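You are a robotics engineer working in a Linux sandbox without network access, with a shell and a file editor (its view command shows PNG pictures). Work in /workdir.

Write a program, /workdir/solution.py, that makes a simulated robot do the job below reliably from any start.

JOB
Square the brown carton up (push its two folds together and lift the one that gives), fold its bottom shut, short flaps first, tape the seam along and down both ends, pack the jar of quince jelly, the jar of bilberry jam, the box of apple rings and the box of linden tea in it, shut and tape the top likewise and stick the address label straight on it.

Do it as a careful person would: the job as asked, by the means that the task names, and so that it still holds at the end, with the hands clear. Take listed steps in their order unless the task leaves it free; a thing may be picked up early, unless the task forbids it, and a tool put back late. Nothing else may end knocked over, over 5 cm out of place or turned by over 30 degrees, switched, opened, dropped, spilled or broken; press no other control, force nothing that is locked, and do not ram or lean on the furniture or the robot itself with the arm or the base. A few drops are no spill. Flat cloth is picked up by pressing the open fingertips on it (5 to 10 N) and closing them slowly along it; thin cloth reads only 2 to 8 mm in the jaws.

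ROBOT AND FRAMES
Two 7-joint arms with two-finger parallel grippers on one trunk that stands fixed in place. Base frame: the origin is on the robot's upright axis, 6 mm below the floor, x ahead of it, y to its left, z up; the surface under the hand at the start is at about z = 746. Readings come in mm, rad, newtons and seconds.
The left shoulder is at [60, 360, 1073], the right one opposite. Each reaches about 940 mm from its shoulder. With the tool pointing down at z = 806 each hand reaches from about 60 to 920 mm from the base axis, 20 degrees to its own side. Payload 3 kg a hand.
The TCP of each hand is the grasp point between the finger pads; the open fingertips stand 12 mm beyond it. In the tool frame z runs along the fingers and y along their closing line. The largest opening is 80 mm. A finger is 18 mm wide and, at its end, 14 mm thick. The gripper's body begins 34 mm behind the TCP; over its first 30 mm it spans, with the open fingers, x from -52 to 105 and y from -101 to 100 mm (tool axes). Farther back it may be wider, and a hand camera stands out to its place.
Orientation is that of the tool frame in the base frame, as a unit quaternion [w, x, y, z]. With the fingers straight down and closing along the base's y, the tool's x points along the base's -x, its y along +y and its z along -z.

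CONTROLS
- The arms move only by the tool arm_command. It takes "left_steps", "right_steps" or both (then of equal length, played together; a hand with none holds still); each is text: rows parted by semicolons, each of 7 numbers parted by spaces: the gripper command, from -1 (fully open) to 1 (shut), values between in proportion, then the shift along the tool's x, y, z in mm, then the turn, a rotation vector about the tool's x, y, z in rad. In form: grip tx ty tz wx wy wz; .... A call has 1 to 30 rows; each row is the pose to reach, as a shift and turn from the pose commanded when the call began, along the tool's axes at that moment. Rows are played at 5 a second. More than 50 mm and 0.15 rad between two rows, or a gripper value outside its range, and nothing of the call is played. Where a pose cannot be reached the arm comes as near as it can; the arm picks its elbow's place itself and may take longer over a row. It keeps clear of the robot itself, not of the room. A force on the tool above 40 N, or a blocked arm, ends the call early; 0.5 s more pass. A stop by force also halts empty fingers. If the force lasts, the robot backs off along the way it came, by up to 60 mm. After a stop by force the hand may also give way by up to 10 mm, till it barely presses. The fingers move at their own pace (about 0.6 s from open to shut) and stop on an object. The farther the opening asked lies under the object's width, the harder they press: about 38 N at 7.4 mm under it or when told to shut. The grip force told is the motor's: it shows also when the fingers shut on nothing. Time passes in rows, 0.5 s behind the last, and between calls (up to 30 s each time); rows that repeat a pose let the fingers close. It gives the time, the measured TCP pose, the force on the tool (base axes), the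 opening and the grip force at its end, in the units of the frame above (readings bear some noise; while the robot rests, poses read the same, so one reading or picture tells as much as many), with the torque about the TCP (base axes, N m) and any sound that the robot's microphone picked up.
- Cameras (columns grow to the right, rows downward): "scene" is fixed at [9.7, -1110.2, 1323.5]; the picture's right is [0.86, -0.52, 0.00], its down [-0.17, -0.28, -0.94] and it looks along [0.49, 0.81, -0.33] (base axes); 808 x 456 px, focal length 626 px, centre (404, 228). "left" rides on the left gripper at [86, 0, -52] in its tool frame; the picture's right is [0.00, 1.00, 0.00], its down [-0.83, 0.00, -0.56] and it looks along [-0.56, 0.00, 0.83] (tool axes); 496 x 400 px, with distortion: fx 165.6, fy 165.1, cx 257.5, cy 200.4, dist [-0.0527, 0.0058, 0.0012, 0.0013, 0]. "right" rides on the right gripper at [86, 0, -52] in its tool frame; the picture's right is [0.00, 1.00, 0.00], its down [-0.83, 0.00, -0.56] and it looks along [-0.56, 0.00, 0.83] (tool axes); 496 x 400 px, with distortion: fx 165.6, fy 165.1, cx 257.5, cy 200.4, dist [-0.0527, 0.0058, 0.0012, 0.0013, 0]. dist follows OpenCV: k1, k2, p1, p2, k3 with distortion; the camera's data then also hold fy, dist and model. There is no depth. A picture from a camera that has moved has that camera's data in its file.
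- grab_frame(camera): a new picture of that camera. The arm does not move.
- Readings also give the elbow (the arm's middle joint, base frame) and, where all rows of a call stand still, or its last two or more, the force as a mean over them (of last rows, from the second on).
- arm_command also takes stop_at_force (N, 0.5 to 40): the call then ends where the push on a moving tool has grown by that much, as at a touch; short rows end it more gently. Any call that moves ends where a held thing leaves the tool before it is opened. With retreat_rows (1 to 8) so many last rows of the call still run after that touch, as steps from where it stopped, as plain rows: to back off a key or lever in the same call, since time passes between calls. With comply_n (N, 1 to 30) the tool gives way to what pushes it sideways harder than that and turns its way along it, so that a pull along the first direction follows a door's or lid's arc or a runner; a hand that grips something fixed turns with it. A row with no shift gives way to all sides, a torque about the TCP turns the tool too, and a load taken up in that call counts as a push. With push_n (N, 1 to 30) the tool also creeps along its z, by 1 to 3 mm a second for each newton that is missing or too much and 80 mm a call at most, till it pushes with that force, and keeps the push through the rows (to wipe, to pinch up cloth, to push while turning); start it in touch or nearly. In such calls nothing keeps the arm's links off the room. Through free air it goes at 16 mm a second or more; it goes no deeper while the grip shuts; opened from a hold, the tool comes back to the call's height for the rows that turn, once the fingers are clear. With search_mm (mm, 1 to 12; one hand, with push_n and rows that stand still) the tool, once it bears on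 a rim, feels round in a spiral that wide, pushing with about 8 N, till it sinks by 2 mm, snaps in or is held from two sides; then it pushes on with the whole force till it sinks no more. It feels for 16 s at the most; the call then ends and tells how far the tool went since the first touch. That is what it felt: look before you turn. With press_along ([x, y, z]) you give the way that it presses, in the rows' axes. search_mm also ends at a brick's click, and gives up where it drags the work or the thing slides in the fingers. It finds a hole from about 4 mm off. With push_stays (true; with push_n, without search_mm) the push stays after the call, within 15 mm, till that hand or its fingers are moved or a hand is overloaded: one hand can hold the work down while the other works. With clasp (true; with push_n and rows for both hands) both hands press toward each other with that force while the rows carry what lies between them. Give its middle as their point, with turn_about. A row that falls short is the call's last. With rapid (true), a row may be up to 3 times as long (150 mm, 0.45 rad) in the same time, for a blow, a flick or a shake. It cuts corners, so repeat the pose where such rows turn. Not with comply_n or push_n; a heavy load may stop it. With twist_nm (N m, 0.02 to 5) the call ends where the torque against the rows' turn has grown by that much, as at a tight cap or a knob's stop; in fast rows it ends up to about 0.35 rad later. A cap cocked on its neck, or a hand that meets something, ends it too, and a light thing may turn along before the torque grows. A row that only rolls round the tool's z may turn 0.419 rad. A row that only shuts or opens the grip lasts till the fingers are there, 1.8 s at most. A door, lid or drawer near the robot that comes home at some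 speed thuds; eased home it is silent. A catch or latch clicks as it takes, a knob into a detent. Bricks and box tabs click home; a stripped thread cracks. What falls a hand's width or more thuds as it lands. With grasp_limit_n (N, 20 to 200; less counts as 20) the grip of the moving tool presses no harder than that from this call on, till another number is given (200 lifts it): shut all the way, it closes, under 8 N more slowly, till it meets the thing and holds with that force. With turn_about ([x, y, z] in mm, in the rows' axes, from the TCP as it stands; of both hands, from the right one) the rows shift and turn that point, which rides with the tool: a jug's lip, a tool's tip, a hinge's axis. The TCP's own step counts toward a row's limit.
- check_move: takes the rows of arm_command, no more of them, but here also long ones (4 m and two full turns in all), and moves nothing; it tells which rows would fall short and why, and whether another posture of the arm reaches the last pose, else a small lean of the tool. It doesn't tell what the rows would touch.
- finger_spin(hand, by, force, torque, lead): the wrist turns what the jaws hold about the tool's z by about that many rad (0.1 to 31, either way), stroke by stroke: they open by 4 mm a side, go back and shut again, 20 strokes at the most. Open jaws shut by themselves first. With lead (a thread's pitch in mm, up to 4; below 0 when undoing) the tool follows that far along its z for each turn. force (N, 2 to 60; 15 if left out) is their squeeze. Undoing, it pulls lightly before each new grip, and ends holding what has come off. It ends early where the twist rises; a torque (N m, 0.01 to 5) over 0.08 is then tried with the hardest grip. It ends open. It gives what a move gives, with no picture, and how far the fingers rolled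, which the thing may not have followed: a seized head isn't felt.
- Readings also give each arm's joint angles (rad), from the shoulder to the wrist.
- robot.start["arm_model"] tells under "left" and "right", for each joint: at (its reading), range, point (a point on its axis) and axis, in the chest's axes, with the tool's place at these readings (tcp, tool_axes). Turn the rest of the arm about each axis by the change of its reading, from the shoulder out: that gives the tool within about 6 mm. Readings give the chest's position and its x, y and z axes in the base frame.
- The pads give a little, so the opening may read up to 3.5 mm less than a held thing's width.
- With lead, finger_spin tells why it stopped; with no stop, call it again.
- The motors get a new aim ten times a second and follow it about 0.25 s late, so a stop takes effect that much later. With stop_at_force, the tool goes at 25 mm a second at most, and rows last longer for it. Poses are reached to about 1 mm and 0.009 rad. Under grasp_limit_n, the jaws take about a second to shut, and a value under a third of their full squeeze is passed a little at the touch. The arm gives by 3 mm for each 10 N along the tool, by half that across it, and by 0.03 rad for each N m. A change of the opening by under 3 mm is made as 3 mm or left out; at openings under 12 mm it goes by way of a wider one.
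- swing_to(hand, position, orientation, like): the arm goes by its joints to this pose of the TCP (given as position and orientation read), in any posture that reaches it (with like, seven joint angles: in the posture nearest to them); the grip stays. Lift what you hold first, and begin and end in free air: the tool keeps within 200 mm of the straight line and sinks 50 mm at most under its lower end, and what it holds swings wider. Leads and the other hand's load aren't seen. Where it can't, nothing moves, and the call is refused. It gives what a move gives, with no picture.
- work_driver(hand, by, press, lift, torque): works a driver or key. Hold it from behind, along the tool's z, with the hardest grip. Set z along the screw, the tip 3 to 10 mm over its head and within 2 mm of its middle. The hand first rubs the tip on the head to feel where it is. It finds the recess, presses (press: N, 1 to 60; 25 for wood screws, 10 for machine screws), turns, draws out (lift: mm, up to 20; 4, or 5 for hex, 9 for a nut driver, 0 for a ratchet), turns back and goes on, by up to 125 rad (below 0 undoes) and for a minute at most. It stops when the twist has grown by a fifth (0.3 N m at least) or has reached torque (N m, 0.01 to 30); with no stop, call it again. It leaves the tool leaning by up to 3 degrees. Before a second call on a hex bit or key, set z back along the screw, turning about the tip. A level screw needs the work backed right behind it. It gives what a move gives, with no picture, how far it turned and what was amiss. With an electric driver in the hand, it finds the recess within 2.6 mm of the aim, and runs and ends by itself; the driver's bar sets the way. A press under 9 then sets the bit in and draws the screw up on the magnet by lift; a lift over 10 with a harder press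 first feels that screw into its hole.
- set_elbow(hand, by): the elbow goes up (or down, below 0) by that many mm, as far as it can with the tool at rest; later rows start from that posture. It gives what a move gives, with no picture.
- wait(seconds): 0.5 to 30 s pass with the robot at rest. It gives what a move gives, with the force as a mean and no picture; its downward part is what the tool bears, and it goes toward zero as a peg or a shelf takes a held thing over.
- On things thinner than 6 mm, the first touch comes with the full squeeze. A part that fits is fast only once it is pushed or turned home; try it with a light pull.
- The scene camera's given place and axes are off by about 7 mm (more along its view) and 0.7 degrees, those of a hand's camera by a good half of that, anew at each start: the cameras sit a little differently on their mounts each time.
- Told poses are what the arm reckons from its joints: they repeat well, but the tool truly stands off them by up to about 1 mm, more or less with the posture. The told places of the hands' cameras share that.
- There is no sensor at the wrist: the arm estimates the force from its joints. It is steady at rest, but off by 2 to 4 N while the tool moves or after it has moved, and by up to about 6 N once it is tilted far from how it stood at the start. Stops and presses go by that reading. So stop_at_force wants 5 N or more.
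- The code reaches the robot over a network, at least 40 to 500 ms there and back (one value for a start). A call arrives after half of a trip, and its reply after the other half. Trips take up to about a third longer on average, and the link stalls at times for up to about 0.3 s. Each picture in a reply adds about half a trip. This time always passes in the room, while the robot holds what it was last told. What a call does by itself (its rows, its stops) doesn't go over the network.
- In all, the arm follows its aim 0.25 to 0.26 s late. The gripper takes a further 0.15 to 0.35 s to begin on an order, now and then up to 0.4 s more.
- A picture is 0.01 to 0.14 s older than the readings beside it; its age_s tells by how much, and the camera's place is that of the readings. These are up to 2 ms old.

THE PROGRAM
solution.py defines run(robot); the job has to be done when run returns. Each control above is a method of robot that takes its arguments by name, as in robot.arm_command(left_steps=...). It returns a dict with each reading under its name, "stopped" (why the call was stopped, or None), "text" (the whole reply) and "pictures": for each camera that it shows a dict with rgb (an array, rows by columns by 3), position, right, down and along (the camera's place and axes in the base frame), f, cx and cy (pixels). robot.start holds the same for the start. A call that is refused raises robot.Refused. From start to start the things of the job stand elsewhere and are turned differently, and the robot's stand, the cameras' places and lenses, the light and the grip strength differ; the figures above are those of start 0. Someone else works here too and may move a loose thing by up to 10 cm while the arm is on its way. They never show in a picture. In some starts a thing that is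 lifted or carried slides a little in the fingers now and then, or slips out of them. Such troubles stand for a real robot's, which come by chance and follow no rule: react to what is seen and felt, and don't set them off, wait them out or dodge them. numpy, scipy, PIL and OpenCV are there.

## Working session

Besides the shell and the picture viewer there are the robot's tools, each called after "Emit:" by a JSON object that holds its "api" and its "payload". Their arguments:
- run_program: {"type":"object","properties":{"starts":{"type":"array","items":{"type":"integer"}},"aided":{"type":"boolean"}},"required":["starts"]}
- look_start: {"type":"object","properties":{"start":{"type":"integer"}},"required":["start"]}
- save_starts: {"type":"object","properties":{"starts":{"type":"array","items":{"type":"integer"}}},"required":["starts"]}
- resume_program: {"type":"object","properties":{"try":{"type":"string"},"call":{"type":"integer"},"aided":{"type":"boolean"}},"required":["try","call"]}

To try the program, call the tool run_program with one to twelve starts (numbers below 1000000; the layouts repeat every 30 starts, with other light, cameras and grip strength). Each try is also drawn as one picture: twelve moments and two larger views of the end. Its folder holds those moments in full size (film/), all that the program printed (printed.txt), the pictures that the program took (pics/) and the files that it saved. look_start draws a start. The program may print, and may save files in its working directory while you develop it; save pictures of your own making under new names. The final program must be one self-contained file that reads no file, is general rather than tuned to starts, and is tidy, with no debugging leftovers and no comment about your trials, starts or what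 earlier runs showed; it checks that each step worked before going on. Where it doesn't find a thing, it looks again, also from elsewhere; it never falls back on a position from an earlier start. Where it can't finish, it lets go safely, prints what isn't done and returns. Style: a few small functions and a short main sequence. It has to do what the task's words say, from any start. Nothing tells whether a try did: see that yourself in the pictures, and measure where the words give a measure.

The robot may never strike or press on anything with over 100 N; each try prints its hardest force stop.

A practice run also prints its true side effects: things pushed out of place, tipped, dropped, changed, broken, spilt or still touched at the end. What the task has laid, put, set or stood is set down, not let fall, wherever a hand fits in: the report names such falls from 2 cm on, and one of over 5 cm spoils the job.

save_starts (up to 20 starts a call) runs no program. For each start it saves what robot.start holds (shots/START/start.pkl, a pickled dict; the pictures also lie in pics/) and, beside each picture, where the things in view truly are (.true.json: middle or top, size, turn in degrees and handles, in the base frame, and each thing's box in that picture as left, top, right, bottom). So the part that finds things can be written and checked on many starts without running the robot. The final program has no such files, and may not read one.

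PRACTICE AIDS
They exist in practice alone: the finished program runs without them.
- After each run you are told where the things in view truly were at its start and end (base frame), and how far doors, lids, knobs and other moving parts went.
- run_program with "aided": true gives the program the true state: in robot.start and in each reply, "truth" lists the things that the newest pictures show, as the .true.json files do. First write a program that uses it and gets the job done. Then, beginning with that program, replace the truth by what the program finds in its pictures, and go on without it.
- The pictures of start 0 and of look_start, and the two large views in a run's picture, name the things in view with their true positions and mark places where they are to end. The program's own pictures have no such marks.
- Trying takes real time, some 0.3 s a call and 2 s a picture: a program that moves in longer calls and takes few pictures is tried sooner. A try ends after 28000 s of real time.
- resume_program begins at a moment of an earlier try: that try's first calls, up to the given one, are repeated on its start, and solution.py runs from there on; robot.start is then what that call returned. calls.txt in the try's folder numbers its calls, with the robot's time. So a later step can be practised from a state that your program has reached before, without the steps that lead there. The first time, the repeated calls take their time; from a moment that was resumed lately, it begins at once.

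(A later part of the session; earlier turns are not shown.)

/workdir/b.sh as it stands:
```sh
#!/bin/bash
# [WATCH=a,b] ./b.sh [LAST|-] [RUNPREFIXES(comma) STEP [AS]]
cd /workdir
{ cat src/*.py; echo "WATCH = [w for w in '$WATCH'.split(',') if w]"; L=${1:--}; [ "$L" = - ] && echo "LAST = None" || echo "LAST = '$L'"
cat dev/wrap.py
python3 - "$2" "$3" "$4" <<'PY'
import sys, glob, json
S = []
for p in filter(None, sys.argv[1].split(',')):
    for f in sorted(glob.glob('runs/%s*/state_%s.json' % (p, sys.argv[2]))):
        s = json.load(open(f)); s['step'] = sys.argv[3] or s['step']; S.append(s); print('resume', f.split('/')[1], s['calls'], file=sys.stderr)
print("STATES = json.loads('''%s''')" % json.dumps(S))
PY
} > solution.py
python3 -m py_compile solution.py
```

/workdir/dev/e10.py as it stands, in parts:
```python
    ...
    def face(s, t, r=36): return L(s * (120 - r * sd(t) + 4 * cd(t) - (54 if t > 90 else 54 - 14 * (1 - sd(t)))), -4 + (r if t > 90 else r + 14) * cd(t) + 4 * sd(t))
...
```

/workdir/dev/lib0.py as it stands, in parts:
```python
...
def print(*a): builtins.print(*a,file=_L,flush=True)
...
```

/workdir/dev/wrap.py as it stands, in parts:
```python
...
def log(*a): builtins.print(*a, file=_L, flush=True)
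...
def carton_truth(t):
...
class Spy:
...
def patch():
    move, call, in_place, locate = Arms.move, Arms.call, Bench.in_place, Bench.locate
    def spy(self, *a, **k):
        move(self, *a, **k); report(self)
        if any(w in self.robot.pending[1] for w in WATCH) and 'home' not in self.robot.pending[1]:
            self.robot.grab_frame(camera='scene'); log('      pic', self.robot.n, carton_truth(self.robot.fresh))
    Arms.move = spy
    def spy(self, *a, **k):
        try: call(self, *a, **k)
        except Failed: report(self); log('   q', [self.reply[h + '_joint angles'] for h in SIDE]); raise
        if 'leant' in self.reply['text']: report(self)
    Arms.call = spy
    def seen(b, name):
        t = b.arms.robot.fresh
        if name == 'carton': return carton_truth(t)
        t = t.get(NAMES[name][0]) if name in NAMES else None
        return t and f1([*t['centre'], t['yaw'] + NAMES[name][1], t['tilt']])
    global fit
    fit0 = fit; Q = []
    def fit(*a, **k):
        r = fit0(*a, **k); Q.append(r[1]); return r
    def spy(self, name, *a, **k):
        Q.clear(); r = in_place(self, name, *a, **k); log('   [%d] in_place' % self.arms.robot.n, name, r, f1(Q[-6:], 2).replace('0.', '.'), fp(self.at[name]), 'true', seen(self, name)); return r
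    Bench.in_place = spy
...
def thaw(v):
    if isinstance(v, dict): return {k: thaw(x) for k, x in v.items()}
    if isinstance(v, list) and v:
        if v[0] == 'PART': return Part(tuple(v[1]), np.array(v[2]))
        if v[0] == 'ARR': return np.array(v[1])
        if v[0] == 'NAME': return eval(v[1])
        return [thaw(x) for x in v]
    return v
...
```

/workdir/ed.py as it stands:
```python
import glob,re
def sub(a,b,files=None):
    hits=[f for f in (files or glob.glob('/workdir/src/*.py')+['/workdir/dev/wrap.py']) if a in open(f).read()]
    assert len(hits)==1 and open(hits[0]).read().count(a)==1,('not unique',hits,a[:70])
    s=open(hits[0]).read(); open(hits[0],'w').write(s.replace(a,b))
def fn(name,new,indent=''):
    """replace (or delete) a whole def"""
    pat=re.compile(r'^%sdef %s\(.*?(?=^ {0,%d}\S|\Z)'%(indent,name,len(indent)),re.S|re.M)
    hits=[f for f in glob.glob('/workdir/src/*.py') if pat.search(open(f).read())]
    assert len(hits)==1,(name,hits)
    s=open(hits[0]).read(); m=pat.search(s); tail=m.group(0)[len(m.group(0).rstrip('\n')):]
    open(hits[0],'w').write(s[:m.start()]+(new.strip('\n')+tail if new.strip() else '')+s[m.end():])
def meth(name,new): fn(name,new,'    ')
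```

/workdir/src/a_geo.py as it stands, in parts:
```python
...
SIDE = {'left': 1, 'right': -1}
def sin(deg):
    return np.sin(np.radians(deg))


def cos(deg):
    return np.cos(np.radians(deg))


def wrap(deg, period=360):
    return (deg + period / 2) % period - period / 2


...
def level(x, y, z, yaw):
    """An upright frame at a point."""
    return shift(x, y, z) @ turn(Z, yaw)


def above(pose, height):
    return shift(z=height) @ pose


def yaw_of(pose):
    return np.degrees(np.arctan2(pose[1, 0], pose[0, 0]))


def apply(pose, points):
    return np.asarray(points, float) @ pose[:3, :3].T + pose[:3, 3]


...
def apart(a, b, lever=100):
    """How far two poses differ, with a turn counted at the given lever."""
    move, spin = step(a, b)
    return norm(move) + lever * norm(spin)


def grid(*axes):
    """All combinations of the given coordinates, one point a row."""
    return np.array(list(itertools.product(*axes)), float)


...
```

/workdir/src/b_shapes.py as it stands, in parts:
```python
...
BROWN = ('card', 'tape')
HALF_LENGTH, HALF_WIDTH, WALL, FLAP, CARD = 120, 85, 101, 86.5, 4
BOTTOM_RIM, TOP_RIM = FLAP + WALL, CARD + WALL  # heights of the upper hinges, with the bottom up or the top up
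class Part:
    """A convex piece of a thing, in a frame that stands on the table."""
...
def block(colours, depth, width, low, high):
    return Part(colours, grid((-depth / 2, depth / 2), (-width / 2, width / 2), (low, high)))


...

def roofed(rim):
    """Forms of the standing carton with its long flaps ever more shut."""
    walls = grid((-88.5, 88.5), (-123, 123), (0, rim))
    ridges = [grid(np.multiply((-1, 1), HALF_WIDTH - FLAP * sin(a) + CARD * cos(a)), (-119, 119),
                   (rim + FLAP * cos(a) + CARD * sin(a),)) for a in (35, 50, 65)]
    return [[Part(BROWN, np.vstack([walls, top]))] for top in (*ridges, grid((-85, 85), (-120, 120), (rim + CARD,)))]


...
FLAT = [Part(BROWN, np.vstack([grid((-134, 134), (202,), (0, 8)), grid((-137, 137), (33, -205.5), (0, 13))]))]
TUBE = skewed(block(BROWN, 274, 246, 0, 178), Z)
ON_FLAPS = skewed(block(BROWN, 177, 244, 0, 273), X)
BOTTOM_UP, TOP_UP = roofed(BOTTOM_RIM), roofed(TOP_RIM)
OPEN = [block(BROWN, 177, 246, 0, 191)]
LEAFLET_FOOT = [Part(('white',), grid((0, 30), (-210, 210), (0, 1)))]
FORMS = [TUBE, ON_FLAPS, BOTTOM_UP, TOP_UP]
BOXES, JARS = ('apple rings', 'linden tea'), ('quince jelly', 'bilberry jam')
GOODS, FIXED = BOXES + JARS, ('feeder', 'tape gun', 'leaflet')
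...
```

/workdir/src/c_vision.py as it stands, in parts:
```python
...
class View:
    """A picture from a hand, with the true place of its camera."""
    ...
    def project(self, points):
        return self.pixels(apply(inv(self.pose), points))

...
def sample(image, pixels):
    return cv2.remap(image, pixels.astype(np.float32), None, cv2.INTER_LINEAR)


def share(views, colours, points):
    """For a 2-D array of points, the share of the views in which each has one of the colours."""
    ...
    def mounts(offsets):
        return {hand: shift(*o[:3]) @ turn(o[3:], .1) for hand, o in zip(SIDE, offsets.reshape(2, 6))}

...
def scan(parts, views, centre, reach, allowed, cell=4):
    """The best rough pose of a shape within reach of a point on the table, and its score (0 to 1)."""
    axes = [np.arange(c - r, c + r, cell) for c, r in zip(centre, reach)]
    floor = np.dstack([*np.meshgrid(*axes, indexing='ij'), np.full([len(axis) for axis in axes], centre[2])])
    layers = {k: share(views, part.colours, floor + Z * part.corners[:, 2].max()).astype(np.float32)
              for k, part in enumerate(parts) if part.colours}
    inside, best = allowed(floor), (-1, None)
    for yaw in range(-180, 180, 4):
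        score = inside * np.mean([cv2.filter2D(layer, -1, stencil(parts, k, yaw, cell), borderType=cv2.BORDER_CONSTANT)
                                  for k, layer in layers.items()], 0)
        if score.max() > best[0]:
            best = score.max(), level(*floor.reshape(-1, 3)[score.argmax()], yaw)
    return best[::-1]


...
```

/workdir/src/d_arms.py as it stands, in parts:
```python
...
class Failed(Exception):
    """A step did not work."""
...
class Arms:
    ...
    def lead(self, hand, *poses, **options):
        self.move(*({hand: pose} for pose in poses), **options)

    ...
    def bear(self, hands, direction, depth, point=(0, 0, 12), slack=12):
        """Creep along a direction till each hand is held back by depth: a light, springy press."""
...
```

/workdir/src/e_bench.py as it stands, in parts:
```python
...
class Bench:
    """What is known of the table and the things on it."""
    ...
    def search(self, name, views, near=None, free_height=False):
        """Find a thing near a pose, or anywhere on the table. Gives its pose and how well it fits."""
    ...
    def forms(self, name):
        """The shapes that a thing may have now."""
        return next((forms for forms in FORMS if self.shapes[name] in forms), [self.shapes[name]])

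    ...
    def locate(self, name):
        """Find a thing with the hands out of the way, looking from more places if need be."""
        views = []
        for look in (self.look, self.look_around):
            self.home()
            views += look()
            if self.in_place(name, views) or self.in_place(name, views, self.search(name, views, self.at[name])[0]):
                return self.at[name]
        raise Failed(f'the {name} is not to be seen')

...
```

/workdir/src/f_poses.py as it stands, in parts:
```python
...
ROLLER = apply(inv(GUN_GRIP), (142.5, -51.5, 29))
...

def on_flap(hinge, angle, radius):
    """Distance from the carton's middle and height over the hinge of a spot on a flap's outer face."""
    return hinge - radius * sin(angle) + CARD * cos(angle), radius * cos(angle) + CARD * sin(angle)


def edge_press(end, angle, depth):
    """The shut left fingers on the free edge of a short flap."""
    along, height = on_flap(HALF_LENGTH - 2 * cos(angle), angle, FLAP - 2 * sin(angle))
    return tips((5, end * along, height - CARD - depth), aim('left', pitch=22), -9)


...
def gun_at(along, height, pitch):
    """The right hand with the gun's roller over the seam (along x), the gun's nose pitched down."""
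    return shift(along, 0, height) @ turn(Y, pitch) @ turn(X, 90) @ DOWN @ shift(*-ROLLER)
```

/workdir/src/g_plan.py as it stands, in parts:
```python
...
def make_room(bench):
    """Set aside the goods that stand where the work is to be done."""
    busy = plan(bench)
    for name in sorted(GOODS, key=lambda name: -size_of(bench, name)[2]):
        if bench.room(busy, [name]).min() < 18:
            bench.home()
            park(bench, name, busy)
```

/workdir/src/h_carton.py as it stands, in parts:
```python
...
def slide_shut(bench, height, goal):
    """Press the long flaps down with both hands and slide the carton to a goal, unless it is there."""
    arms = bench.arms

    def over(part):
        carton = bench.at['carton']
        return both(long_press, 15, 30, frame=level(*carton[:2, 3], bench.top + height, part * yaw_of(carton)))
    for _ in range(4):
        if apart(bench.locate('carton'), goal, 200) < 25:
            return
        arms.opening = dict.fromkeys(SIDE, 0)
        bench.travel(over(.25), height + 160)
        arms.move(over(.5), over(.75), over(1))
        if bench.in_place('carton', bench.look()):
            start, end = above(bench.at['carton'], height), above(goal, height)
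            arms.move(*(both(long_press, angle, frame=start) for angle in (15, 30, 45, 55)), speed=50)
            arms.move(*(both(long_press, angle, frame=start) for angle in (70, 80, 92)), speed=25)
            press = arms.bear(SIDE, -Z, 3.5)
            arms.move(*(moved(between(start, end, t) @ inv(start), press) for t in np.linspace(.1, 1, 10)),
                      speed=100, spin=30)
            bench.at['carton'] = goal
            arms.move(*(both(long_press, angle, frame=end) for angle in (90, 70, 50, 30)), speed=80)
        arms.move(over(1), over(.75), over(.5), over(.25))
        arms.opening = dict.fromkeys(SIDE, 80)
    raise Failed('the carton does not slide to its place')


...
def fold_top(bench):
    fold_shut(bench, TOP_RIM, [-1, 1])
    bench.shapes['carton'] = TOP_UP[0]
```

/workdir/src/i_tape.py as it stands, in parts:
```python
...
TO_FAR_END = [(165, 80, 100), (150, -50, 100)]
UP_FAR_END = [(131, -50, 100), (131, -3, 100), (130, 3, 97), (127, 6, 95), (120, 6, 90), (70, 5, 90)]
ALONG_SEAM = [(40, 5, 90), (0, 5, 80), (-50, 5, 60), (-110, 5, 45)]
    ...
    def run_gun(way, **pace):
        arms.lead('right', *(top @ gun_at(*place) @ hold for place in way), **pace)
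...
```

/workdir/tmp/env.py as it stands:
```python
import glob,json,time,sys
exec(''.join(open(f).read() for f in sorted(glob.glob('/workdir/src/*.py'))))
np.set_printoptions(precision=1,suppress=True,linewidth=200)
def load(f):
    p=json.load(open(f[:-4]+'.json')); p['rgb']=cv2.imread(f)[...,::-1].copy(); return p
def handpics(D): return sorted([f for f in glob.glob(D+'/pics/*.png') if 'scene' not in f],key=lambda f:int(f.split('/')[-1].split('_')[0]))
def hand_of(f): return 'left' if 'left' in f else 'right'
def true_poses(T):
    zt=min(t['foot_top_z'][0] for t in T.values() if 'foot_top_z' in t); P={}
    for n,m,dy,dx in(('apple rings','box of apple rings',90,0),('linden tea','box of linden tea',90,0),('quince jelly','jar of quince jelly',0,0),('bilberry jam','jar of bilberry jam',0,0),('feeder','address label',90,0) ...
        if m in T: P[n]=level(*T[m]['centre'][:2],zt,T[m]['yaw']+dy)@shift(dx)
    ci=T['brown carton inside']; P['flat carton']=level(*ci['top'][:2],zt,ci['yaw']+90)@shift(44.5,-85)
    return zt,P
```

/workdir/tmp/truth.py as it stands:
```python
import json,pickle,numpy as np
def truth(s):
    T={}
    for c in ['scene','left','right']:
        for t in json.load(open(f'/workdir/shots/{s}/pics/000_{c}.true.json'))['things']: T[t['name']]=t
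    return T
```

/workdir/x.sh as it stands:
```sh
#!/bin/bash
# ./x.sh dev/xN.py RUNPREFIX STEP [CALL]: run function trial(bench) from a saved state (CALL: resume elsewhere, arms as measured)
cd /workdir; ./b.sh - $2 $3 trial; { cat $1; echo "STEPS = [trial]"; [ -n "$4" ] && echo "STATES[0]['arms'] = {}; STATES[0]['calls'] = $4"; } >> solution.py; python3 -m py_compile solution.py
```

```bash
cd /workdir && python3 - <<'EOF'
from ed import *
fn('skewed','''
def skewed(part, across, angle):
    """The carton's shape where it stands out of square by an angle."""
    lever = (part.corners - part.corners.mean(0)) @ across
    return [Part(part.colours, part.corners - np.outer(lever, Y) * sin(angle))]
''')
fn('roofed','''
def roofed(rim, angle):
    """The standing carton with its long flaps folded in by an angle."""
    across, height = on_flap(HALF_WIDTH, angle, FLAP)
    return Part(BROWN, np.vstack([grid((-88.5, 88.5), (-123, 123), (0, rim + 2)),
                                  grid((-across, across), (-119, 119), (rim + height,))]))
''')
fn('on_flap','')
sub("def roofed(", '''def on_flap(hinge, angle, radius):
    """Distance from the carton's middle and height over the hinge of a spot on a flap's outer face."""
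    return hinge - radius * sin(angle) + CARD * cos(angle), radius * cos(angle) + CARD * sin(angle)


def roofed(''')
sub("""TUBE = skewed(block(BROWN, 274, 246, 0, 178), Z)
ON_FLAPS = skewed(block(BROWN, 177, 244, 0, 273), X)
BOTTOM_UP, TOP_UP = roofed(BOTTOM_RIM), roofed(TOP_RIM)
""","""TUBE = [skewed(block(BROWN, 274, 246, 0, 178), Z, angle) for angle in range(0, 16, 3)]
ON_FLAPS = [skewed(block(BROWN, 177, 244, 0, 273), X, angle) for angle in range(0, 16, 3)]
BOTTOM_UP = [skewed(roofed(BOTTOM_RIM, angle), X, 2) for angle in (35, 50, 62, 90)]
TOP_UP = [skewed(roofed(TOP_RIM, angle), X, -1) for angle in (35, 50, 62, 90)]
""")
sub("""    layers = {k: share(views, part.colours, floor + Z * part.corners[:, 2].max()).astype(np.float32)
              for k, part in enumerate(parts) if part.colours}
""","""
    def layer(part):
        top = part.corners[:, 2].max()
        heights = (top,) if len(parts) > 1 else (0, min(top, WALL))
        return np.float32(np.min([share(views, part.colours, floor + Z * height) for height in heights], 0))
    layers = {k: layer(part) for k, part in enumerate(parts) if part.colours}
""")
meth('in_place','''
    def in_place(self, name, views, pose=None, within=15):
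        """Whether the views show a thing about where it was; if so, its pose and form are brought up to date."""
        expected = self.at[name] if pose is None else pose
        pose, quality, form = max(((*fit(form, views, expected), form) for form in self.forms(name)),
                                  key=lambda found: found[1])
        if quality < .45 or apart(pose, expected, 0) > within:
            return False
        self.at[name], self.shapes[name] = pose, form
        return True
''')
sub("""            if self.in_place(name, views) or self.in_place(name, views, self.search(name, views, self.at[name])[0]):
""","""            if (self.in_place(name, views, within=25)
                    or self.in_place(name, views, self.search(name, views, self.at[name])[0], 25)):
""")
sub("press = arms.bear(SIDE, -Z, 3.5)","press = arms.bear(SIDE, -Z, 4.5)")
EOF
cat > tmp/t5.py <<'EOF'
from env import *
import json,re
class Fake:
    start={h+k:v for h in SIDE for k,v in(('_position',[0,0,0]),('_orientation',[1,0,0,0]))}
exec(re.search(r'def thaw.*?(?=^def run)',open('/workdir/dev/wrap.py').read(),re.S|re.M).group(0))
def bench_of(run,step):
    b=Bench(Fake()); vars(b).update(thaw(json.load(open(glob.glob('/workdir/runs/%s*/state_%s.json'%(run,step))[0]))['bench'])); return b
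def views_of(b,fs,gap=80): return [View(hand_of(f),load(f),gap,b.mounts[hand_of(f)]) for f in fs]
def S(P,q): return '%s %.1f q%.2f |'%(P[:2,3],yaw_of(P),q)
if __name__=='__main__':
  b=bench_of('047','tape_bottom')
  fs=handpics('/workdir/runs/047_start1'); print([f.split('/')[-1] for f in fs[-22:]][:8])
  b.shapes['carton']=BOTTOM_UP[0]; vs=views_of(b,fs[-18:-16]); print(S(*b.search('carton',vs,level(510,70,740,92))))
  fs=handpics('/workdir/runs/046_start1'); print([f.split('/')[-1] for f in fs[-12:]])
  for pair in (fs[-10:-8],fs[-8:-6],fs[-10:-6],fs[-3:-2]):
    vs=views_of(b,pair); print(*[S(*fit(f,vs,level(510,70,b.top,92))) for f in BOTTOM_UP])
EOF
cd tmp && python3 t5.py
```

```text
['209_left.png', '210_right.png', '214_left.png', '215_right.png', '233_left.png', '234_right.png', '239_left.png', '240_right.png']
[469.7 -29.5] 177.9 q0.49 |
['213_left.png', '214_right.png', '234_left.png', '235_right.png', '237_left.png', '238_right.png', '244_left.png', '245_right.png', '251_right.png', '254_left.png', '261_left.png', '262_right.png']
[505.5  63.8] 88.7 q0.52 | [505.9  65.1] 88.4 q0.64 | [505.7  65.4] 88.5 q0.68 | [506.   65.5] 88.3 q0.70 |
[507.1  63.1] 87.3 q0.48 | [507.6  63.4] 87.6 q0.48 | [507.4  63.5] 87.5 q0.46 | [507.9  63.9] 87.7 q0.50 |
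[507.2  62.7] 87.5 q0.48 | [507.3  63.9] 87.4 q0.57 | [507.5  63.9] 87.4 q0.57 | [507.5  64.1] 87.3 q0.62 |
[508.9  64.2] 87.4 q0.74 | [509.1  63.9] 87.3 q0.65 | [508.7  62.3] 88.4 q0.68 | [508.9  64. ] 87.5 q0.71 |
```

```bash
cd /workdir && python3 - <<'EOF'
from ed import *
fn('roofed',''); fn('on_flap','')
sub("def edge_press(", '''def on_flap(hinge, angle, radius):
    """Distance from the carton's middle and height over the hinge of a spot on a flap's outer face."""
    return hinge - radius * sin(angle) + CARD * cos(angle), radius * cos(angle) + CARD * sin(angle)


def edge_press(''')
sub("""BOTTOM_UP = [skewed(roofed(BOTTOM_RIM, angle), X, 2) for angle in (35, 50, 62, 90)]
TOP_UP = [skewed(roofed(TOP_RIM, angle), X, -1) for angle in (35, 50, 62, 90)]
""","""BOTTOM_UP = skewed(block(BROWN, 177, 246, 0, BOTTOM_RIM + 3), X, 2)
TOP_UP = [block(BROWN, 177, 246, 0, TOP_RIM + 3)]
""")
sub("FORMS = [TUBE, ON_FLAPS, BOTTOM_UP, TOP_UP]","FORMS = [TUBE, ON_FLAPS]")
sub("BOTTOM_UP[0]","BOTTOM_UP"); sub("TOP_UP[0]","TOP_UP"); sub("quality < .45 or","quality < .38 or")
sub("""    for name in sorted(GOODS, key=""","""    for name in sorted(GOODS, key=""")
EOF
sed -i 's/BOTTOM_UP\[0\]\|FORMS\[2\]\[[0-9]\]/BOTTOM_UP/' runs/04[67]*/state_tape_bottom.json
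cat > lg.sh <<'EOF'
#!/bin/bash
# ./lg.sh RUNPREFIX FROMSTEP [grep -v pattern]
for D in /workdir/runs/$1*; do echo "#### $(basename $D)"; sed -n "/^===== $2/,\$p" $D/log.txt | sed -z 's/ *\n      pic/ | p/g' | grep -vE "${3:-NOTHING}" | sed -E 's/^(\[[0-9]+\]) [0-9]+s ([a-z_]+>)*/\1 /; s/-0([,)])/0\1/g; s/ e\(-?[01],-?[01],-?[01]\) F\(-?[0-5],-?[0-5],-?[0-5]\)//g; s/lb=(89|90) rb=(88|89|90) //; s/fb=(88|89|90) bb=(88|89|90) /B /; s/lt=(89|90) rt=(88|89|90) /S /; s/ft=(88|89|90) bt=(88|89|90) /T /;s/in_place/see/' | tr -s ' ' | cut -c1-${W:-250}; done
EOF
WATCH=run_gun,tape: ./b.sh - 046_start1 tape_bottom
```

```text
resume 046_start1 166
```

Emit:
{"api": "resume_program", "payload": {"try": "046_start1", "call": 166, "aided": true}}

```text
start 1: the program ran to its end; ended at 592 s after 117 calls; force stops 0; side effects: none; picture: runs/048_start1/film.png
truly, at the start (base frame, mm): jar of quince jelly middle [420.0, 257.0, 771.0], turned 8.0 degrees; brown carton inside top [475.0, -2.0, 829.0], turned -94.0 degrees; jar of bilberry jam middle [479.0, -364.0, 771.0], turned -35.0 degrees; box of apple rings middle [337.0, -310.0, 760.0], turned -105.0 degrees; box of linden tea middle [548.0, 176.0, 758.0], turned -24.0 degrees; address label middle [606.0, 296.0, 816.0], turned -85.0 degrees; brown carton right wall middle [504.0, -210.0, 745.0], turned to 2.0 degrees (shut 90.0, open 0.0); brown carton back wall middle [507.0, -175.0, 752.0], turned to 178.0 degrees (shut 90.0, open 0.0); brown carton right bottom flap middle [414.0, -204.0, 745.0], turned to -0.0 degrees (shut 90.0, open 0.0); brown carton back bottom flap middle [413.0, -168.0, 752.0], turned to 0.0 degrees (shut 90.0, open 0.0); brown carton right top flap middle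 [594.0, -217.0, 745.0], turned to -0.0 degrees (shut 90.0, open 0.0); brown carton back top flap middle [600.0, -182.0, 752.0], turned to 0.0 degrees (shut 90.0, open 0.0); label feeder middle [632.0, 298.0, 778.0], turned -85.0 degrees; brown carton front bottom flap middle [426.0, 1.0, 742.0], turned to 0.0 degrees (shut 90.0, open 0.0); leaflet middle [794.0, -281.0, 873.0], turned -99.0 degrees; brown carton left bottom flap middle [432.0, 36.0, 749.0], turned to 0.0 degrees (shut 90.0, open 0.0)
truly, at the end (base frame, mm): brown carton middle [558.0, -28.0, 793.0], turned -91.0 degrees; jar of quince jelly middle [498.0, 460.0, 772.0], turned 8.0 degrees; brown carton inside top [471.0, -27.0, 748.0], turned -91.0 degrees; jar of bilberry jam middle [720.0, -621.0, 772.0], turned -35.0 degrees; box of apple rings middle [343.0, -641.0, 760.0], turned -105.0 degrees; box of linden tea middle [758.0, 160.0, 758.0], turned -83.0 degrees; address label middle [606.0, 296.0, 816.0], turned -85.0 degrees; brown carton left top flap middle [472.0, 92.0, 883.0], turned to -0.0 degrees (shut 90.0, open 0.0); brown carton right top flap middle [470.0, -152.0, 883.0], turned to 0.0 degrees (shut 90.0, open 0.0); brown carton left wall middle [472.0, 92.0, 793.0], turned to 87.8 degrees (shut 90.0, open 0.0); brown carton back top flap middle [384.0, -32.0, 887.0], turned to -0.4 degrees (shut 90.0, open 0.0); brown carton front top flap middle [557.0, -28.0, 887.0], turned to 1.1 degrees (shut 90.0, open 0.0); brown carton right wall middle [470.0, -152.0, 793.0], turned to 87.8 degrees (shut 90.0, open 0.0); brown carton left bottom flap middle [474.0, 49.0, 746.0], turned to 89.9 degrees (shut 90.0, open 0.0); brown carton right bottom flap middle [469.0, -109.0, 746.0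], turned to 89.9 degrees (shut 90.0, open 0.0); label feeder middle [632.0, 298.0, 778.0], turned -85.0 degrees
truly, parts that move: brown carton right wall turns from 90 (shut) to 0 (open) degrees: 2 at the start, 2 to 87.9 on the way, 87.8 at the end; brown carton back wall turns from 90 (shut) to 0 (open) degrees: 178 at the start, 92.1 to 178 on the way, 92.2 at the end; brown carton right bottom flap turns from 90 (shut) to 0 (open) degrees: -0 at the start, -0 to 90 on the way, 89.9 at the end; brown carton back bottom flap turns from 90 (shut) to 0 (open) degrees: 0 at the start, 0 to 90.3 on the way, 90.2 at the end; brown carton right top flap turns from 90 (shut) to 0 (open) degrees: -0 at the start, -0 to -0 on the way, 0 at the end; brown carton back top flap turns from 90 (shut) to 0 (open) degrees: 0 at the start, -0.5 to 1.9 on the way, -0.4 at the end; brown carton front bottom flap turns from 90 (shut) to 0 (open) degrees: 0 at the start, 0 to 90.3 on the way, 90.2 at the end; brown carton left bottom flap turns from 90 (shut) to 0 (open) degrees: 0 at the start, 0 to 90 on the way, 89.9 at the end
```

```bash
cd /workdir && ./lg.sh 048 tape_bottom 'bear|slide_shut:[0-9]+ [^#]*$|travel[^#]*$'
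```

```text
#### 048_start1
===== tape_bottom call 166 t 351.9
 [171] see carton True (.53) (470.9,-29.9,-2.4) true fb=35 bb=33 w=88 c(470.0,-30.5,877.0) yaw-2
 [175] see carton True (.47) (470.0,-29.4,-2.3) true fb=35 bb=33 w=88 c(470.0,-30.5,877.0) yaw-2
 [188] see carton True (.66) (510.8,68.0,91.9) true fb=52 bb=52 w=88 c(511.0,70.0,877.0) yaw-88
 [191] see carton True (.47) (512.4,69.0,91.4) true fb=52 bb=52 w=88 c(511.0,70.0,877.0) yaw-88
 [197] see tape gun True (.49) (486.0,-540.2,-3.6) true (487,-540,769,-4,0)
[198] take:793 R(439,-554,772) g42 
[199] grip:794 R(439,-554,772) g22 
gun 0.7777777777777778 [-0.4 0.5 -4.5] [-0. -0. -0.4] [-47.2 17.3 1.5]
[201] take_gun:1041 R(439,-554,1092) g22 
gun 0.6111111111111112 [-0.2 0.2 -6.5] [-0. 0. -0.5] [-47. 17.2 2.1]
 [204] see carton True (.63) (513.2,68.2,92.6) true fb=52 bb=52 w=88 c(511.0,70.0,877.0) yaw-88
[205] tape:1067 L(442,67,974) g80 | p 206 fb=56 bb=56 w=88 c(511.0,70.0,877.0) yaw-88
[207] tape:1068 L(443,66,944) e(1,-1,4) F(-3,0,11) g79 | p 208 B w=88 c(511.0,70.0,877.0) yaw-88
[209] tape:1069 R(664,-99,1222) g22 | p 210 B w=88 c(511.0,70.0,877.0) yaw-88
[211] run_gun:1064 R(730,72,1062) g22 | p 212 B w=88 c(511.0,70.0,877.0) yaw-88
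gun 0.6944444444444444 [-0. 0.3 -6. ] [ 0. -0. -0.5] [-47.7 16.9 2.5]
[215] run_gun:1064 R(617,70,1130) e(0,1,4) F(5,-1,11) g22 ## heard: rip, rip | p 216 B w=88 c(511.0,70.0,877.0) yaw-88
[217] tape:1075 L(511,132,969) g80 | p 218 B w=88 c(511.0,70.0,877.0) yaw-88
[219] tape:1076 L(510,132,944) e(-1,0,6) F(-8,0,19) g80 | p 220 B w=88 c(511.0,70.0,877.0) yaw-88
[222] run_gun:1064 R(293,62,1096) g22 ## heard: rip, rip, rip, rip, rip | p 223 B w=88 c(511.0,70.0,877.0) yaw-88
gun 0.8055555555555556 [-0.4 0.2 -5.2] [-0. 0. -0.1] [-46.8 17.7 2.2]
[226] run_gun:1064 R(203,59,950) e(-2,0,0) F(-3,0,0) g22 ## heard: rip | p 227 B w=88 c(515.0,71.0,877.0) yaw-87
[229] run_gun:1064 R(322,63,1064) e(-2,0,2) F(-5,-1,6) g22 | p 230 B w=88 c(515.0,71.0,877.0) yaw-87
[231] run_gun:1064 R(304,62,1062) g22 | p 232 B w=88 c(515.0,71.0,877.0) yaw-87
heard heard: ripheard: rip, ripheard: rip, rip, ripheard: rip, rip, rip, rip, ripheard: ripheard: ripheard: snap
[233] tape:1083 L(510,332,1058) g80 | p 234 B w=88 c(513.0,75.0,877.0) yaw-87
[235] run_gun:1064 R(514,67,1197) g22 | p 236 B w=88 c(513.0,75.0,877.0) yaw-87
[237] put_gun_back:1046 R(439,-555,811) g22 
gun 0.7027027027027027 [-0.4 0.2 -3.7] [-0. 0. -0.1] [-47.1 16.8 1.9]
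[239] put_gun_back:1047 R(439,-554,772) g22 
[240] grip:1048 R(439,-554,772) g50 
[241] put_gun_back:1050 R(439,-555,891) g50 
 [246] see carton True (.57) (511.9,75.1,92.7) true lb=90 B w=88 c(513.0,75.0,877.0) yaw-87
===== turn_over call 246 t 519.9
 [251] see carton True (.62) (512.1,74.2,92.7) true lb=90 B w=88 c(513.0,75.0,877.0) yaw-87
 [255] see carton True (.63) (511.8,74.7,93.3) true B w=88 c(513.0,75.0,877.0) yaw-87
 [266] see carton True (.64) (469.9,-30.1,0.7) true B w=88 c(471.5,-31.5,877.0) yaw2
 [271] see carton True (.71) (470.0,-31.2,0.8) true B w=88 c(471.5,-31.5,877.0) yaw2
 [274] see carton True (.56) (472.6,-31.3,1.2) true B w=88 c(471.5,-31.5,877.0) yaw2
[276] roll_over:914 L(469,106,848) e(-1,4,-1) F(-8,10,5) g80 R(477,-169,848) e(2,-4,0) F(7,-8,4) g80 
[278] roll_over:915 L(472,108,840) e(2,5,0) F(-2,8,3) g80 R(469,-167,840) e(-1,-4,-1) F(0,-9,4) g80 
[279] roll_over:917 L(470,128,828) g80 R(470,-188,829) g80 
[280] roll_over:918 L(470,184,1074) g80 R(470,-243,1074) g80 
===== end call 280 t 590.2
END w=88 c(471.0,-30.0,793.0) yaw-1
```

```bash
cd /workdir && rm -f tmp/m.png; ./show.py 48 3 400 left:-6,-2 right:-2 
```

```text
(no output)
```

View /workdir/tmp/m.png

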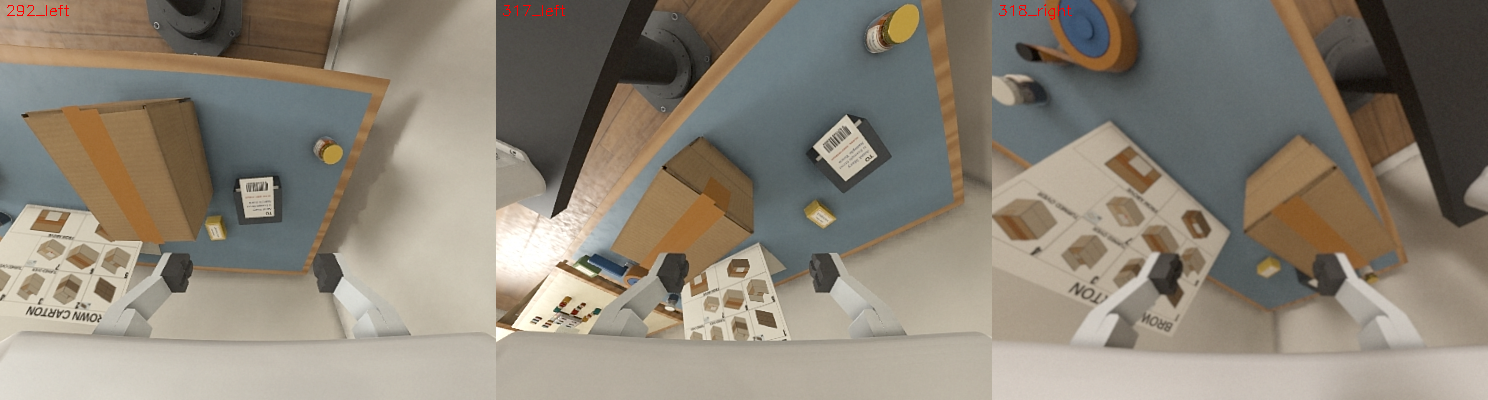

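```bash
cd /workdir/tmp && cat > rect.py <<'EOF'
from t5 import *
def rect(v,C,o,u,w,su,sw,k=2):
    a,b=np.meshgrid(np.arange(su[0]*k,su[1]*k)/k,np.arange(sw[0]*k,sw[1]*k)/k)
    P=apply(C,np.array(o)+a[...,None]*u+b[...,None]*w)
    return (255*(sample(v.rgb,v.project(P))[...,::-1]/255.)**.7).astype('u1')
def save(ims):
    H=max(i.shape[0] for i in ims); cv2.imwrite('/workdir/tmp/m.png',np.hstack([np.pad(i,((0,H-i.shape[0]),(0,4),(0,0))) for i in ims]))
if __name__=='__main__':
    b=bench_of('048','turn_over'); fs=handpics('/workdir/runs/048_start1'); vs=views_of(b,fs[-6:-4]); C=level(471.5,-31.5,740+191.5,1)
    save([rect(vs[0],C,(0,124,0),X,-Z,(-100,100),(-20,110)),rect(vs[1],C,(0,-124,0),X,-Z,(-100,100),(-20,110)),rect(vs[0],C,(0,0,0),Y,X,(-135,135),(-65,65))])
EOF
rm -f m.png; python3 rect.py
```

```text
(no output)
```

View /workdir/tmp/m.png

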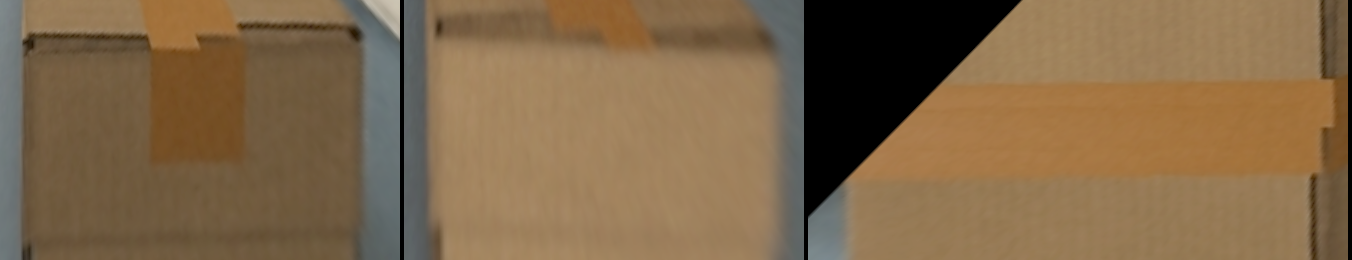

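```bash
cd /workdir && cat > dev/x1.py <<'EOF'
def trial(bench):
    arms = bench.arms; arms.opening = {'left': 80, 'right': 0}
    global report
    report = lambda a: None
    top = level(511, 70, 740 + 191.5, 2)
    arms.aimed['left'] = above(arms.aimed['left'], -4)
    def go(x, z, a):
        arms.lead('right', top @ gun_at(x, z, a), speed=15); r = arms.reply; arms.robot.grab_frame(camera='right')
        log(x, z, a, apply(inv(top) @ arms.pose('right'), ROLLER), r['right_force'], r['right_torque'], r['right_finger_gap'], arms.heard, carton_truth(arms.robot.fresh)[-32:], [n for n in arms.robot.fresh if 'tape' in n]); arms.heard = ''
    for x in (140, 135, 133, 131, 129, 127, 125): go(x, -50, 100)
    for z in (-35, -20): go(127, z, 100)
EOF
./x.sh dev/x1.py 048_start1 tape_bottom 212
```

```text
resume 048_start1 166
```

Emit:
{"api": "resume_program", "payload": {"try": "048_start1", "call": 212, "aided": true}}

```text
start 1: the program ran to its end; ended at 458 s after 21 calls; force stops 0; side effects: parcel back bottom is still touched; parcel front bottom is still touched; parcel gun is still touched; picture: runs/049_start1/film.png
truly, at the start (base frame, mm): jar of quince jelly middle [420.0, 257.0, 771.0], turned 8.0 degrees; brown carton inside top [475.0, -2.0, 829.0], turned -94.0 degrees; jar of bilberry jam middle [479.0, -364.0, 771.0], turned -35.0 degrees; box of apple rings middle [337.0, -310.0, 760.0], turned -105.0 degrees; box of linden tea middle [548.0, 176.0, 758.0], turned -24.0 degrees; address label middle [606.0, 296.0, 816.0], turned -85.0 degrees; brown carton right wall middle [504.0, -210.0, 745.0], turned to 2.0 degrees (shut 90.0, open 0.0); brown carton back wall middle [507.0, -175.0, 752.0], turned to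 178.0 degrees (shut 90.0, open 0.0); brown carton right bottom flap middle [414.0, -204.0, 745.0], turned to -0.0 degrees (shut 90.0, open 0.0); brown carton back bottom flap middle [413.0, -168.0, 752.0], turned to 0.0 degrees (shut 90.0, open 0.0); brown carton right top flap middle [594.0, -217.0, 745.0], turned to -0.0 degrees (shut 90.0, open 0.0); brown carton back top flap middle [600.0, -182.0, 752.0], turned to 0.0 degrees (shut 90.0, open 0.0); label feeder middle [632.0, 298.0, 778.0], turned -85.0 degrees; brown carton front bottom flap middle [426.0, 1.0, 742.0], turned to 0.0 degrees (shut 90.0, open 0.0); leaflet middle [794.0, -281.0, 873.0], turned -99.0 degrees; brown carton left bottom flap middle [432.0, 36.0, 749.0], turned to 0.0 degrees (shut 90.0, open 0.0)
truly, at the end (base frame, mm): brown carton middle [511.0, -17.0, 877.0], turned 2.0 degrees; jar of quince jelly middle [498.0, 460.0, 772.0], turned 8.0 degrees; brown carton inside top [507.0, 70.0, 922.0], turned 2.0 degrees; jar of bilberry jam middle [720.0, -621.0, 772.0], turned -35.0 degrees; box of apple rings middle [343.0, -641.0, 760.0], turned -105.0 degrees; box of linden tea middle [758.0, 160.0, 758.0], turned -83.0 degrees; address label middle [606.0, 296.0, 816.0], turned -85.0 degrees; brown carton left bottom flap middle [432.0, 66.0, 924.0], turned to 89.7 degrees (shut 90.0, open 0.0); blue tape gun middle [716.0, 76.0, 1042.0], turned -176.0 degrees; brown carton front bottom flap middle [509.0, 26.0, 929.0], turned to 88.5 degrees (shut 90.0, open 0.0); brown carton left wall middle [389.0, 66.0, 877.0], turned to 87.7 degrees (shut 90.0, open 0.0); brown carton back bottom flap middle [512.0, 114.0, 929.0], turned to 88.3 degrees (shut 90.0, open 0.0); brown carton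 back wall middle [511.0, 157.0, 877.0], turned to 92.3 degrees (shut 90.0, open 0.0); brown carton right bottom flap middle [589.0, 75.0, 924.0], turned to 89.7 degrees (shut 90.0, open 0.0); brown carton left top flap middle [389.0, 66.0, 787.0], turned to -0.0 degrees (shut 90.0, open 0.0); brown carton front top flap middle [511.0, -17.0, 783.0], turned to 0.1 degrees (shut 90.0, open 0.0)
truly, parts that move: brown carton right wall turns from 90 (shut) to 0 (open) degrees: 2 at the start, 2 to 87.9 on the way, 87.9 at the end; brown carton back wall turns from 90 (shut) to 0 (open) degrees: 178 at the start, 92.1 to 178 on the way, 92.3 at the end; brown carton right bottom flap turns from 90 (shut) to 0 (open) degrees: -0 at the start, -0 to 90 on the way, 89.7 at the end; brown carton back bottom flap turns from 90 (shut) to 0 (open) degrees: 0 at the start, 0 to 90.3 on the way, 88.3 at the end; brown carton right top flap turns from 90 (shut) to 0 (open) degrees: -0 at the start, -0 to -0 on the way, 0 at the end; brown carton back top flap turns from 90 (shut) to 0 (open) degrees: 0 at the start, 0 to 0.9 on the way, 0.7 at the end; brown carton front bottom flap turns from 90 (shut) to 0 (open) degrees: 0 at the start, 0 to 90.3 on the way, 88.5 at the end; brown carton left bottom flap turns from 90 (shut) to 0 (open) degrees: 0 at the start, 0 to 90 on the way, 89.7 at the end
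```

```bash
cd /workdir && ./lg.sh 049 trial; rm -f tmp/m.png; ./show.py 49 3 400 right:0,6,8
```

```text
#### 049_start1
===== trial call 212 t 436.8
140 -50 100 [139.4 -0.8 -49.7] [5.6, 1.1, 0.3] [-0.38, -0.02, 0.74] 22.0 w=88 c(511.0,70.0,877.0) yaw-88 ['blue tape gun']
135 -50 100 [134.9 -1.2 -49.8] [5.8, 1.2, 0.4] [-0.33, 0.01, 0.71] 22.0 w=88 c(511.0,70.0,877.0) yaw-88 ['blue tape gun']
133 -50 100 [135.1 -1.2 -50.4] [7.8, 1.5, 0.9] [-0.32, -0.31, 0.68] 22.0 w=88 c(511.0,70.0,877.0) yaw-88 ['blue tape gun']
131 -50 100 [135. -1.2 -50.9] [8.6, 1.5, 0.7] [-0.29, -0.65, 0.59] 22.0 w=88 c(511.0,70.0,877.0) yaw-88 ['blue tape gun']
129 -50 100 [134.2 -1.1 -50.9] [9.9, 1.3, 0.3] [-0.2, -0.89, 0.3] 22.0 heard: rip w=88 c(511.0,70.0,877.0) yaw-88 ['blue tape gun']
127 -50 100 [133.8 -1.2 -51.3] [10.3, 1.3, 0.5] [-0.05, -0.97, 0.29] 22.0 w=88 c(511.0,70.0,877.0) yaw-88 ['blue tape gun']
125 -50 100 [132. -1.5 -50.6] [10.7, 1.3, 0.9] [-0.06, -1.04, 0.27] 22.1 w=88 c(511.0,70.0,877.0) yaw-88 ['blue tape gun']
127 -35 100 [131.7 -1.8 -36. ] [7.4, 1.0, 0.3] [-0.5, -0.78, 0.28] 22.2 heard: rip w=88 c(511.0,70.0,877.0) yaw-88 ['blue tape gun']
127 -20 100 [131.6 -1.2 -20.9] [7.9, 0.7, 0.4] [-0.28, -0.69, 0.24] 22.2 w=88 c(511.0,70.0,877.0) yaw-88 ['blue tape gun']
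===== end call 230 t 455.4
END B w=88 c(511.0,70.0,877.0) yaw-88
```

View /workdir/tmp/m.png

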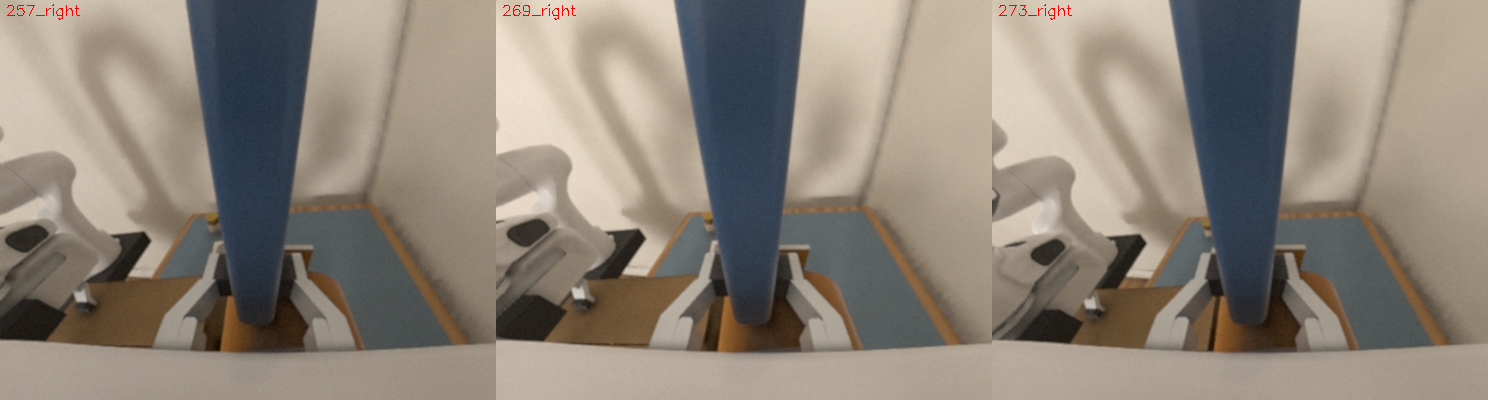

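```bash
cd /workdir && python3 - <<'EOF'
from ed import *
sub("UP_FAR_END = [(131, -50, 100), (131, -3, 100), (130, 3, 97), (127, 6, 95), (120, 6, 90), (70, 5, 90)]","ONTO_SEAM = [(129, 3, 97), (126, 6, 95), (120, 6, 90), (70, 5, 90)]")
sub("""    arms.heard = ''
    run_gun(UP_FAR_END, speed=20)
""","""    arms.heard, along = '', 134
    while 'rip' not in arms.heard:
        along -= 2
        if along < 118:
            raise Failed('the tape does not catch')
        run_gun([(along, -50, 100)], speed=15)
        log('catch', along, apply(inv(top) @ arms.pose('right'), ROLLER), arms.reply['right_torque'], arms.reply['right_finger_force'])
    run_gun([(along, -3, 100), *ONTO_SEAM], speed=20)
""")
EOF
for n in 21 22; do echo "# e$n"; sed -n '2,$p' dev/e$n.py; done; cat runs/032_start5/printed.txt | cut -c1-200 | head -20; cat tmp/lay.py
```

```text
# e21
    b = Bot(robot); zt = 733
    def tell(h):
        b.look(h); t = b.truth_now.get('box of linden tea'); print(t and (A(*t['centre']) - b.meas(h)[:3, 3], t['yaw'], t['tilt']))
    tell('left')
    for i in range(4):
        b.move(left=b.by('left', A(0, 0, 55)), hold=1); tell('left')
    for i in range(3):
        b.move(left=b.by('left', A(0, -50, 0)), hold=1); tell('left')
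# e22
    b = Bot(robot); out = []
    def down(s, x, y, z, yaw, lean=0):
        R = rot(Z, -s * yaw)
        return campose(A(x, s * y, z), A(x, s * y, z) + R @ A(sd(lean), 0, -cd(lean)), R @ X)
    for v in ((500, 190, 1150, 0, 25), (400, 200, 1150, 0, -10), (500, 450, 1150, 0, 15), (560, 420, 1150, 90, 10), (640, 330, 1150, 170, 15), (600, 230, 1150, 90, 30)):
        b.move(**{h: down(s, *v) for h, s in S.items()}, v=240)
        for h in S: b.look(h)
    json.dump(b.truth, open('truth.json', 'w'))
from truth import *
from vis import *
def rect(c,sz,yaw):
    a=np.radians(yaw);R=np.array([[np.cos(a),-np.sin(a)],[np.sin(a),np.cos(a)]])
    return np.array([c[:2]+R@np.array([sx*sz[0]/2,sy*sz[1]/2]) for sx,sy in((1,1),(1,-1),(-1,-1),(-1,1))])
def layout(s):
    T=truth(s); zt=min(t['foot_top_z'][0] for t in T.values() if 'foot_top_z' in t)
    ci=T['brown carton inside']; a=np.radians(ci['yaw']+90); u=np.array([np.cos(a),np.sin(a)]); v=np.array([-u[1],u[0]])
    c=np.array(ci['top'][:2])+44.5*u-85*v
    return T,zt,c,ci['yaw']+90
if __name__=='__main__':
  ims=[]
  for s in range(30):
    T,zt,c,yaw=layout(s)
    res=4.5; xr=(-750,750); yr=(150,1150)
    im=None
    for cam in('scene','left','right'):
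        p=load(f'/workdir/shots/{s}/pics/000_{cam}.png')
        w=plane(p,(0,0,zt),(0,-1,0),(1,0,0),xr,yr,res).astype(int)
        m=(w[...,0]>w[...,2]*1.1+3)
        im=m if im is None else im|m
    im=np.where(im[...,None],np.array([230,210,190],'u1'),np.array([255,255,255],'u1'))
    px=lambda P:np.array([((-p[1]-xr[0])/res,(yr[1]-p[0])/res) for p in P]).round().astype('i4')
    cv2.fillPoly(im,[px(rect(c,(274,410),yaw))],(60,110,160))
    a=np.radians(yaw);cv2.circle(im,tuple(px([c+185*np.array([-np.sin(a),np.cos(a)])])[0].tolist()),3,(255,255,255),-1)
    for n,t in T.items():
        if 'size' in t and 'centre' in t and 'carton' not in n:
            col={'jar':(0,0,200),'box':(0,160,0),'lab':(0,0,0),'add':(200,200,200),'lea':(128,128,128),'blu':(200,60,0)}[n[:3]]
            cv2.fillPoly(im,[px(rect(np.array(t['centre']),t['size'],t['yaw']))],col)
    cv2.drawMarker(im,tuple(px([(500,0)])[0].tolist()),(255,0,255),0,8)
    cv2.putText(im,str(s),(3,16),0,0.6,(0,0,0),2); im[-1]=0; im[:,-1]=0
    ims.append(im)
  cv2.imwrite('m.png',np.vstack([np.hstack(ims[i:i+5]) for i in range(0,30,5)]))
```

```bash
cd /workdir && sed -n '2,$p' dev/e20.py; for r in 030 031 032; do echo "# $r"; cut -c1-220 runs/${r}_start5/printed.txt | head -14; done; python3 - <<'EOF'
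import json,glob
for f in glob.glob('/workdir/shots/0/pics/*scene.true.json'):
    for t in json.load(open(f)) if isinstance(json.load(open(f)),list) else json.load(open(f)).get('things',[]):
        if 'goal' in t['name']: print(t)
EOF
cd tmp && rm -f m.png && python3 lay.py
```

```text
    b = Bot(robot); zt = 733
    up = lambda T, h: pose(T[:3, 3] + Z * h, T[:3, :3])
    def fr(cam):
        B = box_frame(b, ('scene',))
        R = np.column_stack([B[:3, 1], B[:3, 0], -B[:3, 2]])
        return pose(B[:3, 3] - R[:, 2] * 46.5, R)      # floor of short flaps
    def pick(h, name, grip, R):
        b.look(h); t = b.truth[name]
        T = pose([*t['centre'][:2], zt + grip], R)
        b.move(**{h: [up(T, 230), up(T, 60)], h[0] + 'g': 80}); b.move(**{h: T}, v=80)
        b.move(**{h[0] + 'g': 0}, hold=3, grasp_limit_n=20); return T
    def tell(h):
        b.state(h); print([(n.split()[2], t['centre'], t['yaw'], t['tilt']) for n, t in b.truth_now.items() if n[:3] in ('box', 'jar') and abs(t['centre'][1]) < 130])
    for h, name in (('left', 'jar of quince jelly'), ('right', 'jar of bilberry jam')):
        s = -S[h]; g = h[0] + 'g'
        T = pick(h, name, 57, rot(Z, {'left': 0, 'right': 100}[h]) @ DOWN); b.move(**{h: up(T, 230)}); C = fr(h)
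        R = rot(X, 18 * s) @ rot(Y, -4) @ DOWN
        T = C @ pose([29, 31 * s, 57 * cd(18.4) + 26 * sd(18.4) - 1], R)
        b.move(**{h: [up(T, 200)]}, hold=1); tell(h)
        b.move(**{h: [up(T, 100)]}, v=50); b.move(**{h: [up(T, 10)]}, v=50); b.move(**{h: T}, v=20, hold=1); tell(h)
        b.move(**{g: 80}, hold=2); tell(h)
        b.move(**{h: up(T, 200)}, v=120); tell(h)
        b.move(**{h: pose([510, S[h] * 300, zt + 300], DOWN)})
    T = pick('left', 'box of linden tea', 30, rot(Y, -13) @ rot(Z, -97) @ DOWN); b.move(left=[up(T, 10), b.by('left', A(-100, 0, 10)), b.by('left', A(-100, 0, 0))], v=80); b.move(lg=80, hold=1); b.move(left=b.by('left', A(0, 0, 230)))
    for h, name, hh, z0 in (('right', 'box of apple rings', 40, -4), ('left', 'box of linden tea', 36, 36)):
        g = h[0] + 'g'
        b.look(h); yaw = (b.truth[name]['yaw'] + 180 + 120 * S[h]) % 180 - 90 - 120 * S[h]
        T = pick(h, name, hh - 5, rot(Z, yaw) @ rot(Y, -8) @ DOWN); b.move(**{h: up(T, 230)}); C = fr(h)
        T = C @ pose([-33, 0, z0 + hh - 5], rot(Z, 180) @ rot(Y, -8) @ DOWN)
        b.move(**{h: [up(T, 215)]}, hold=1); tell(h)
        b.move(**{h: [up(T, 100)]}, v=50); b.move(**{h: [up(T, 10)]}, v=50); b.move(**{h: T}, v=20, hold=1)
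        b.move(**{g: 66}, hold=2); b.move(**{h: up(T, 215)}, v=120); tell(h)
        b.move(**{h: [pose([510, S[h] * 150, zt + 300], rot(Z, -S[h] * 90) @ DOWN), pose([510, S[h] * 300, zt + 300], DOWN)]})
    fr('left')
# 030
# 031
# 032
```

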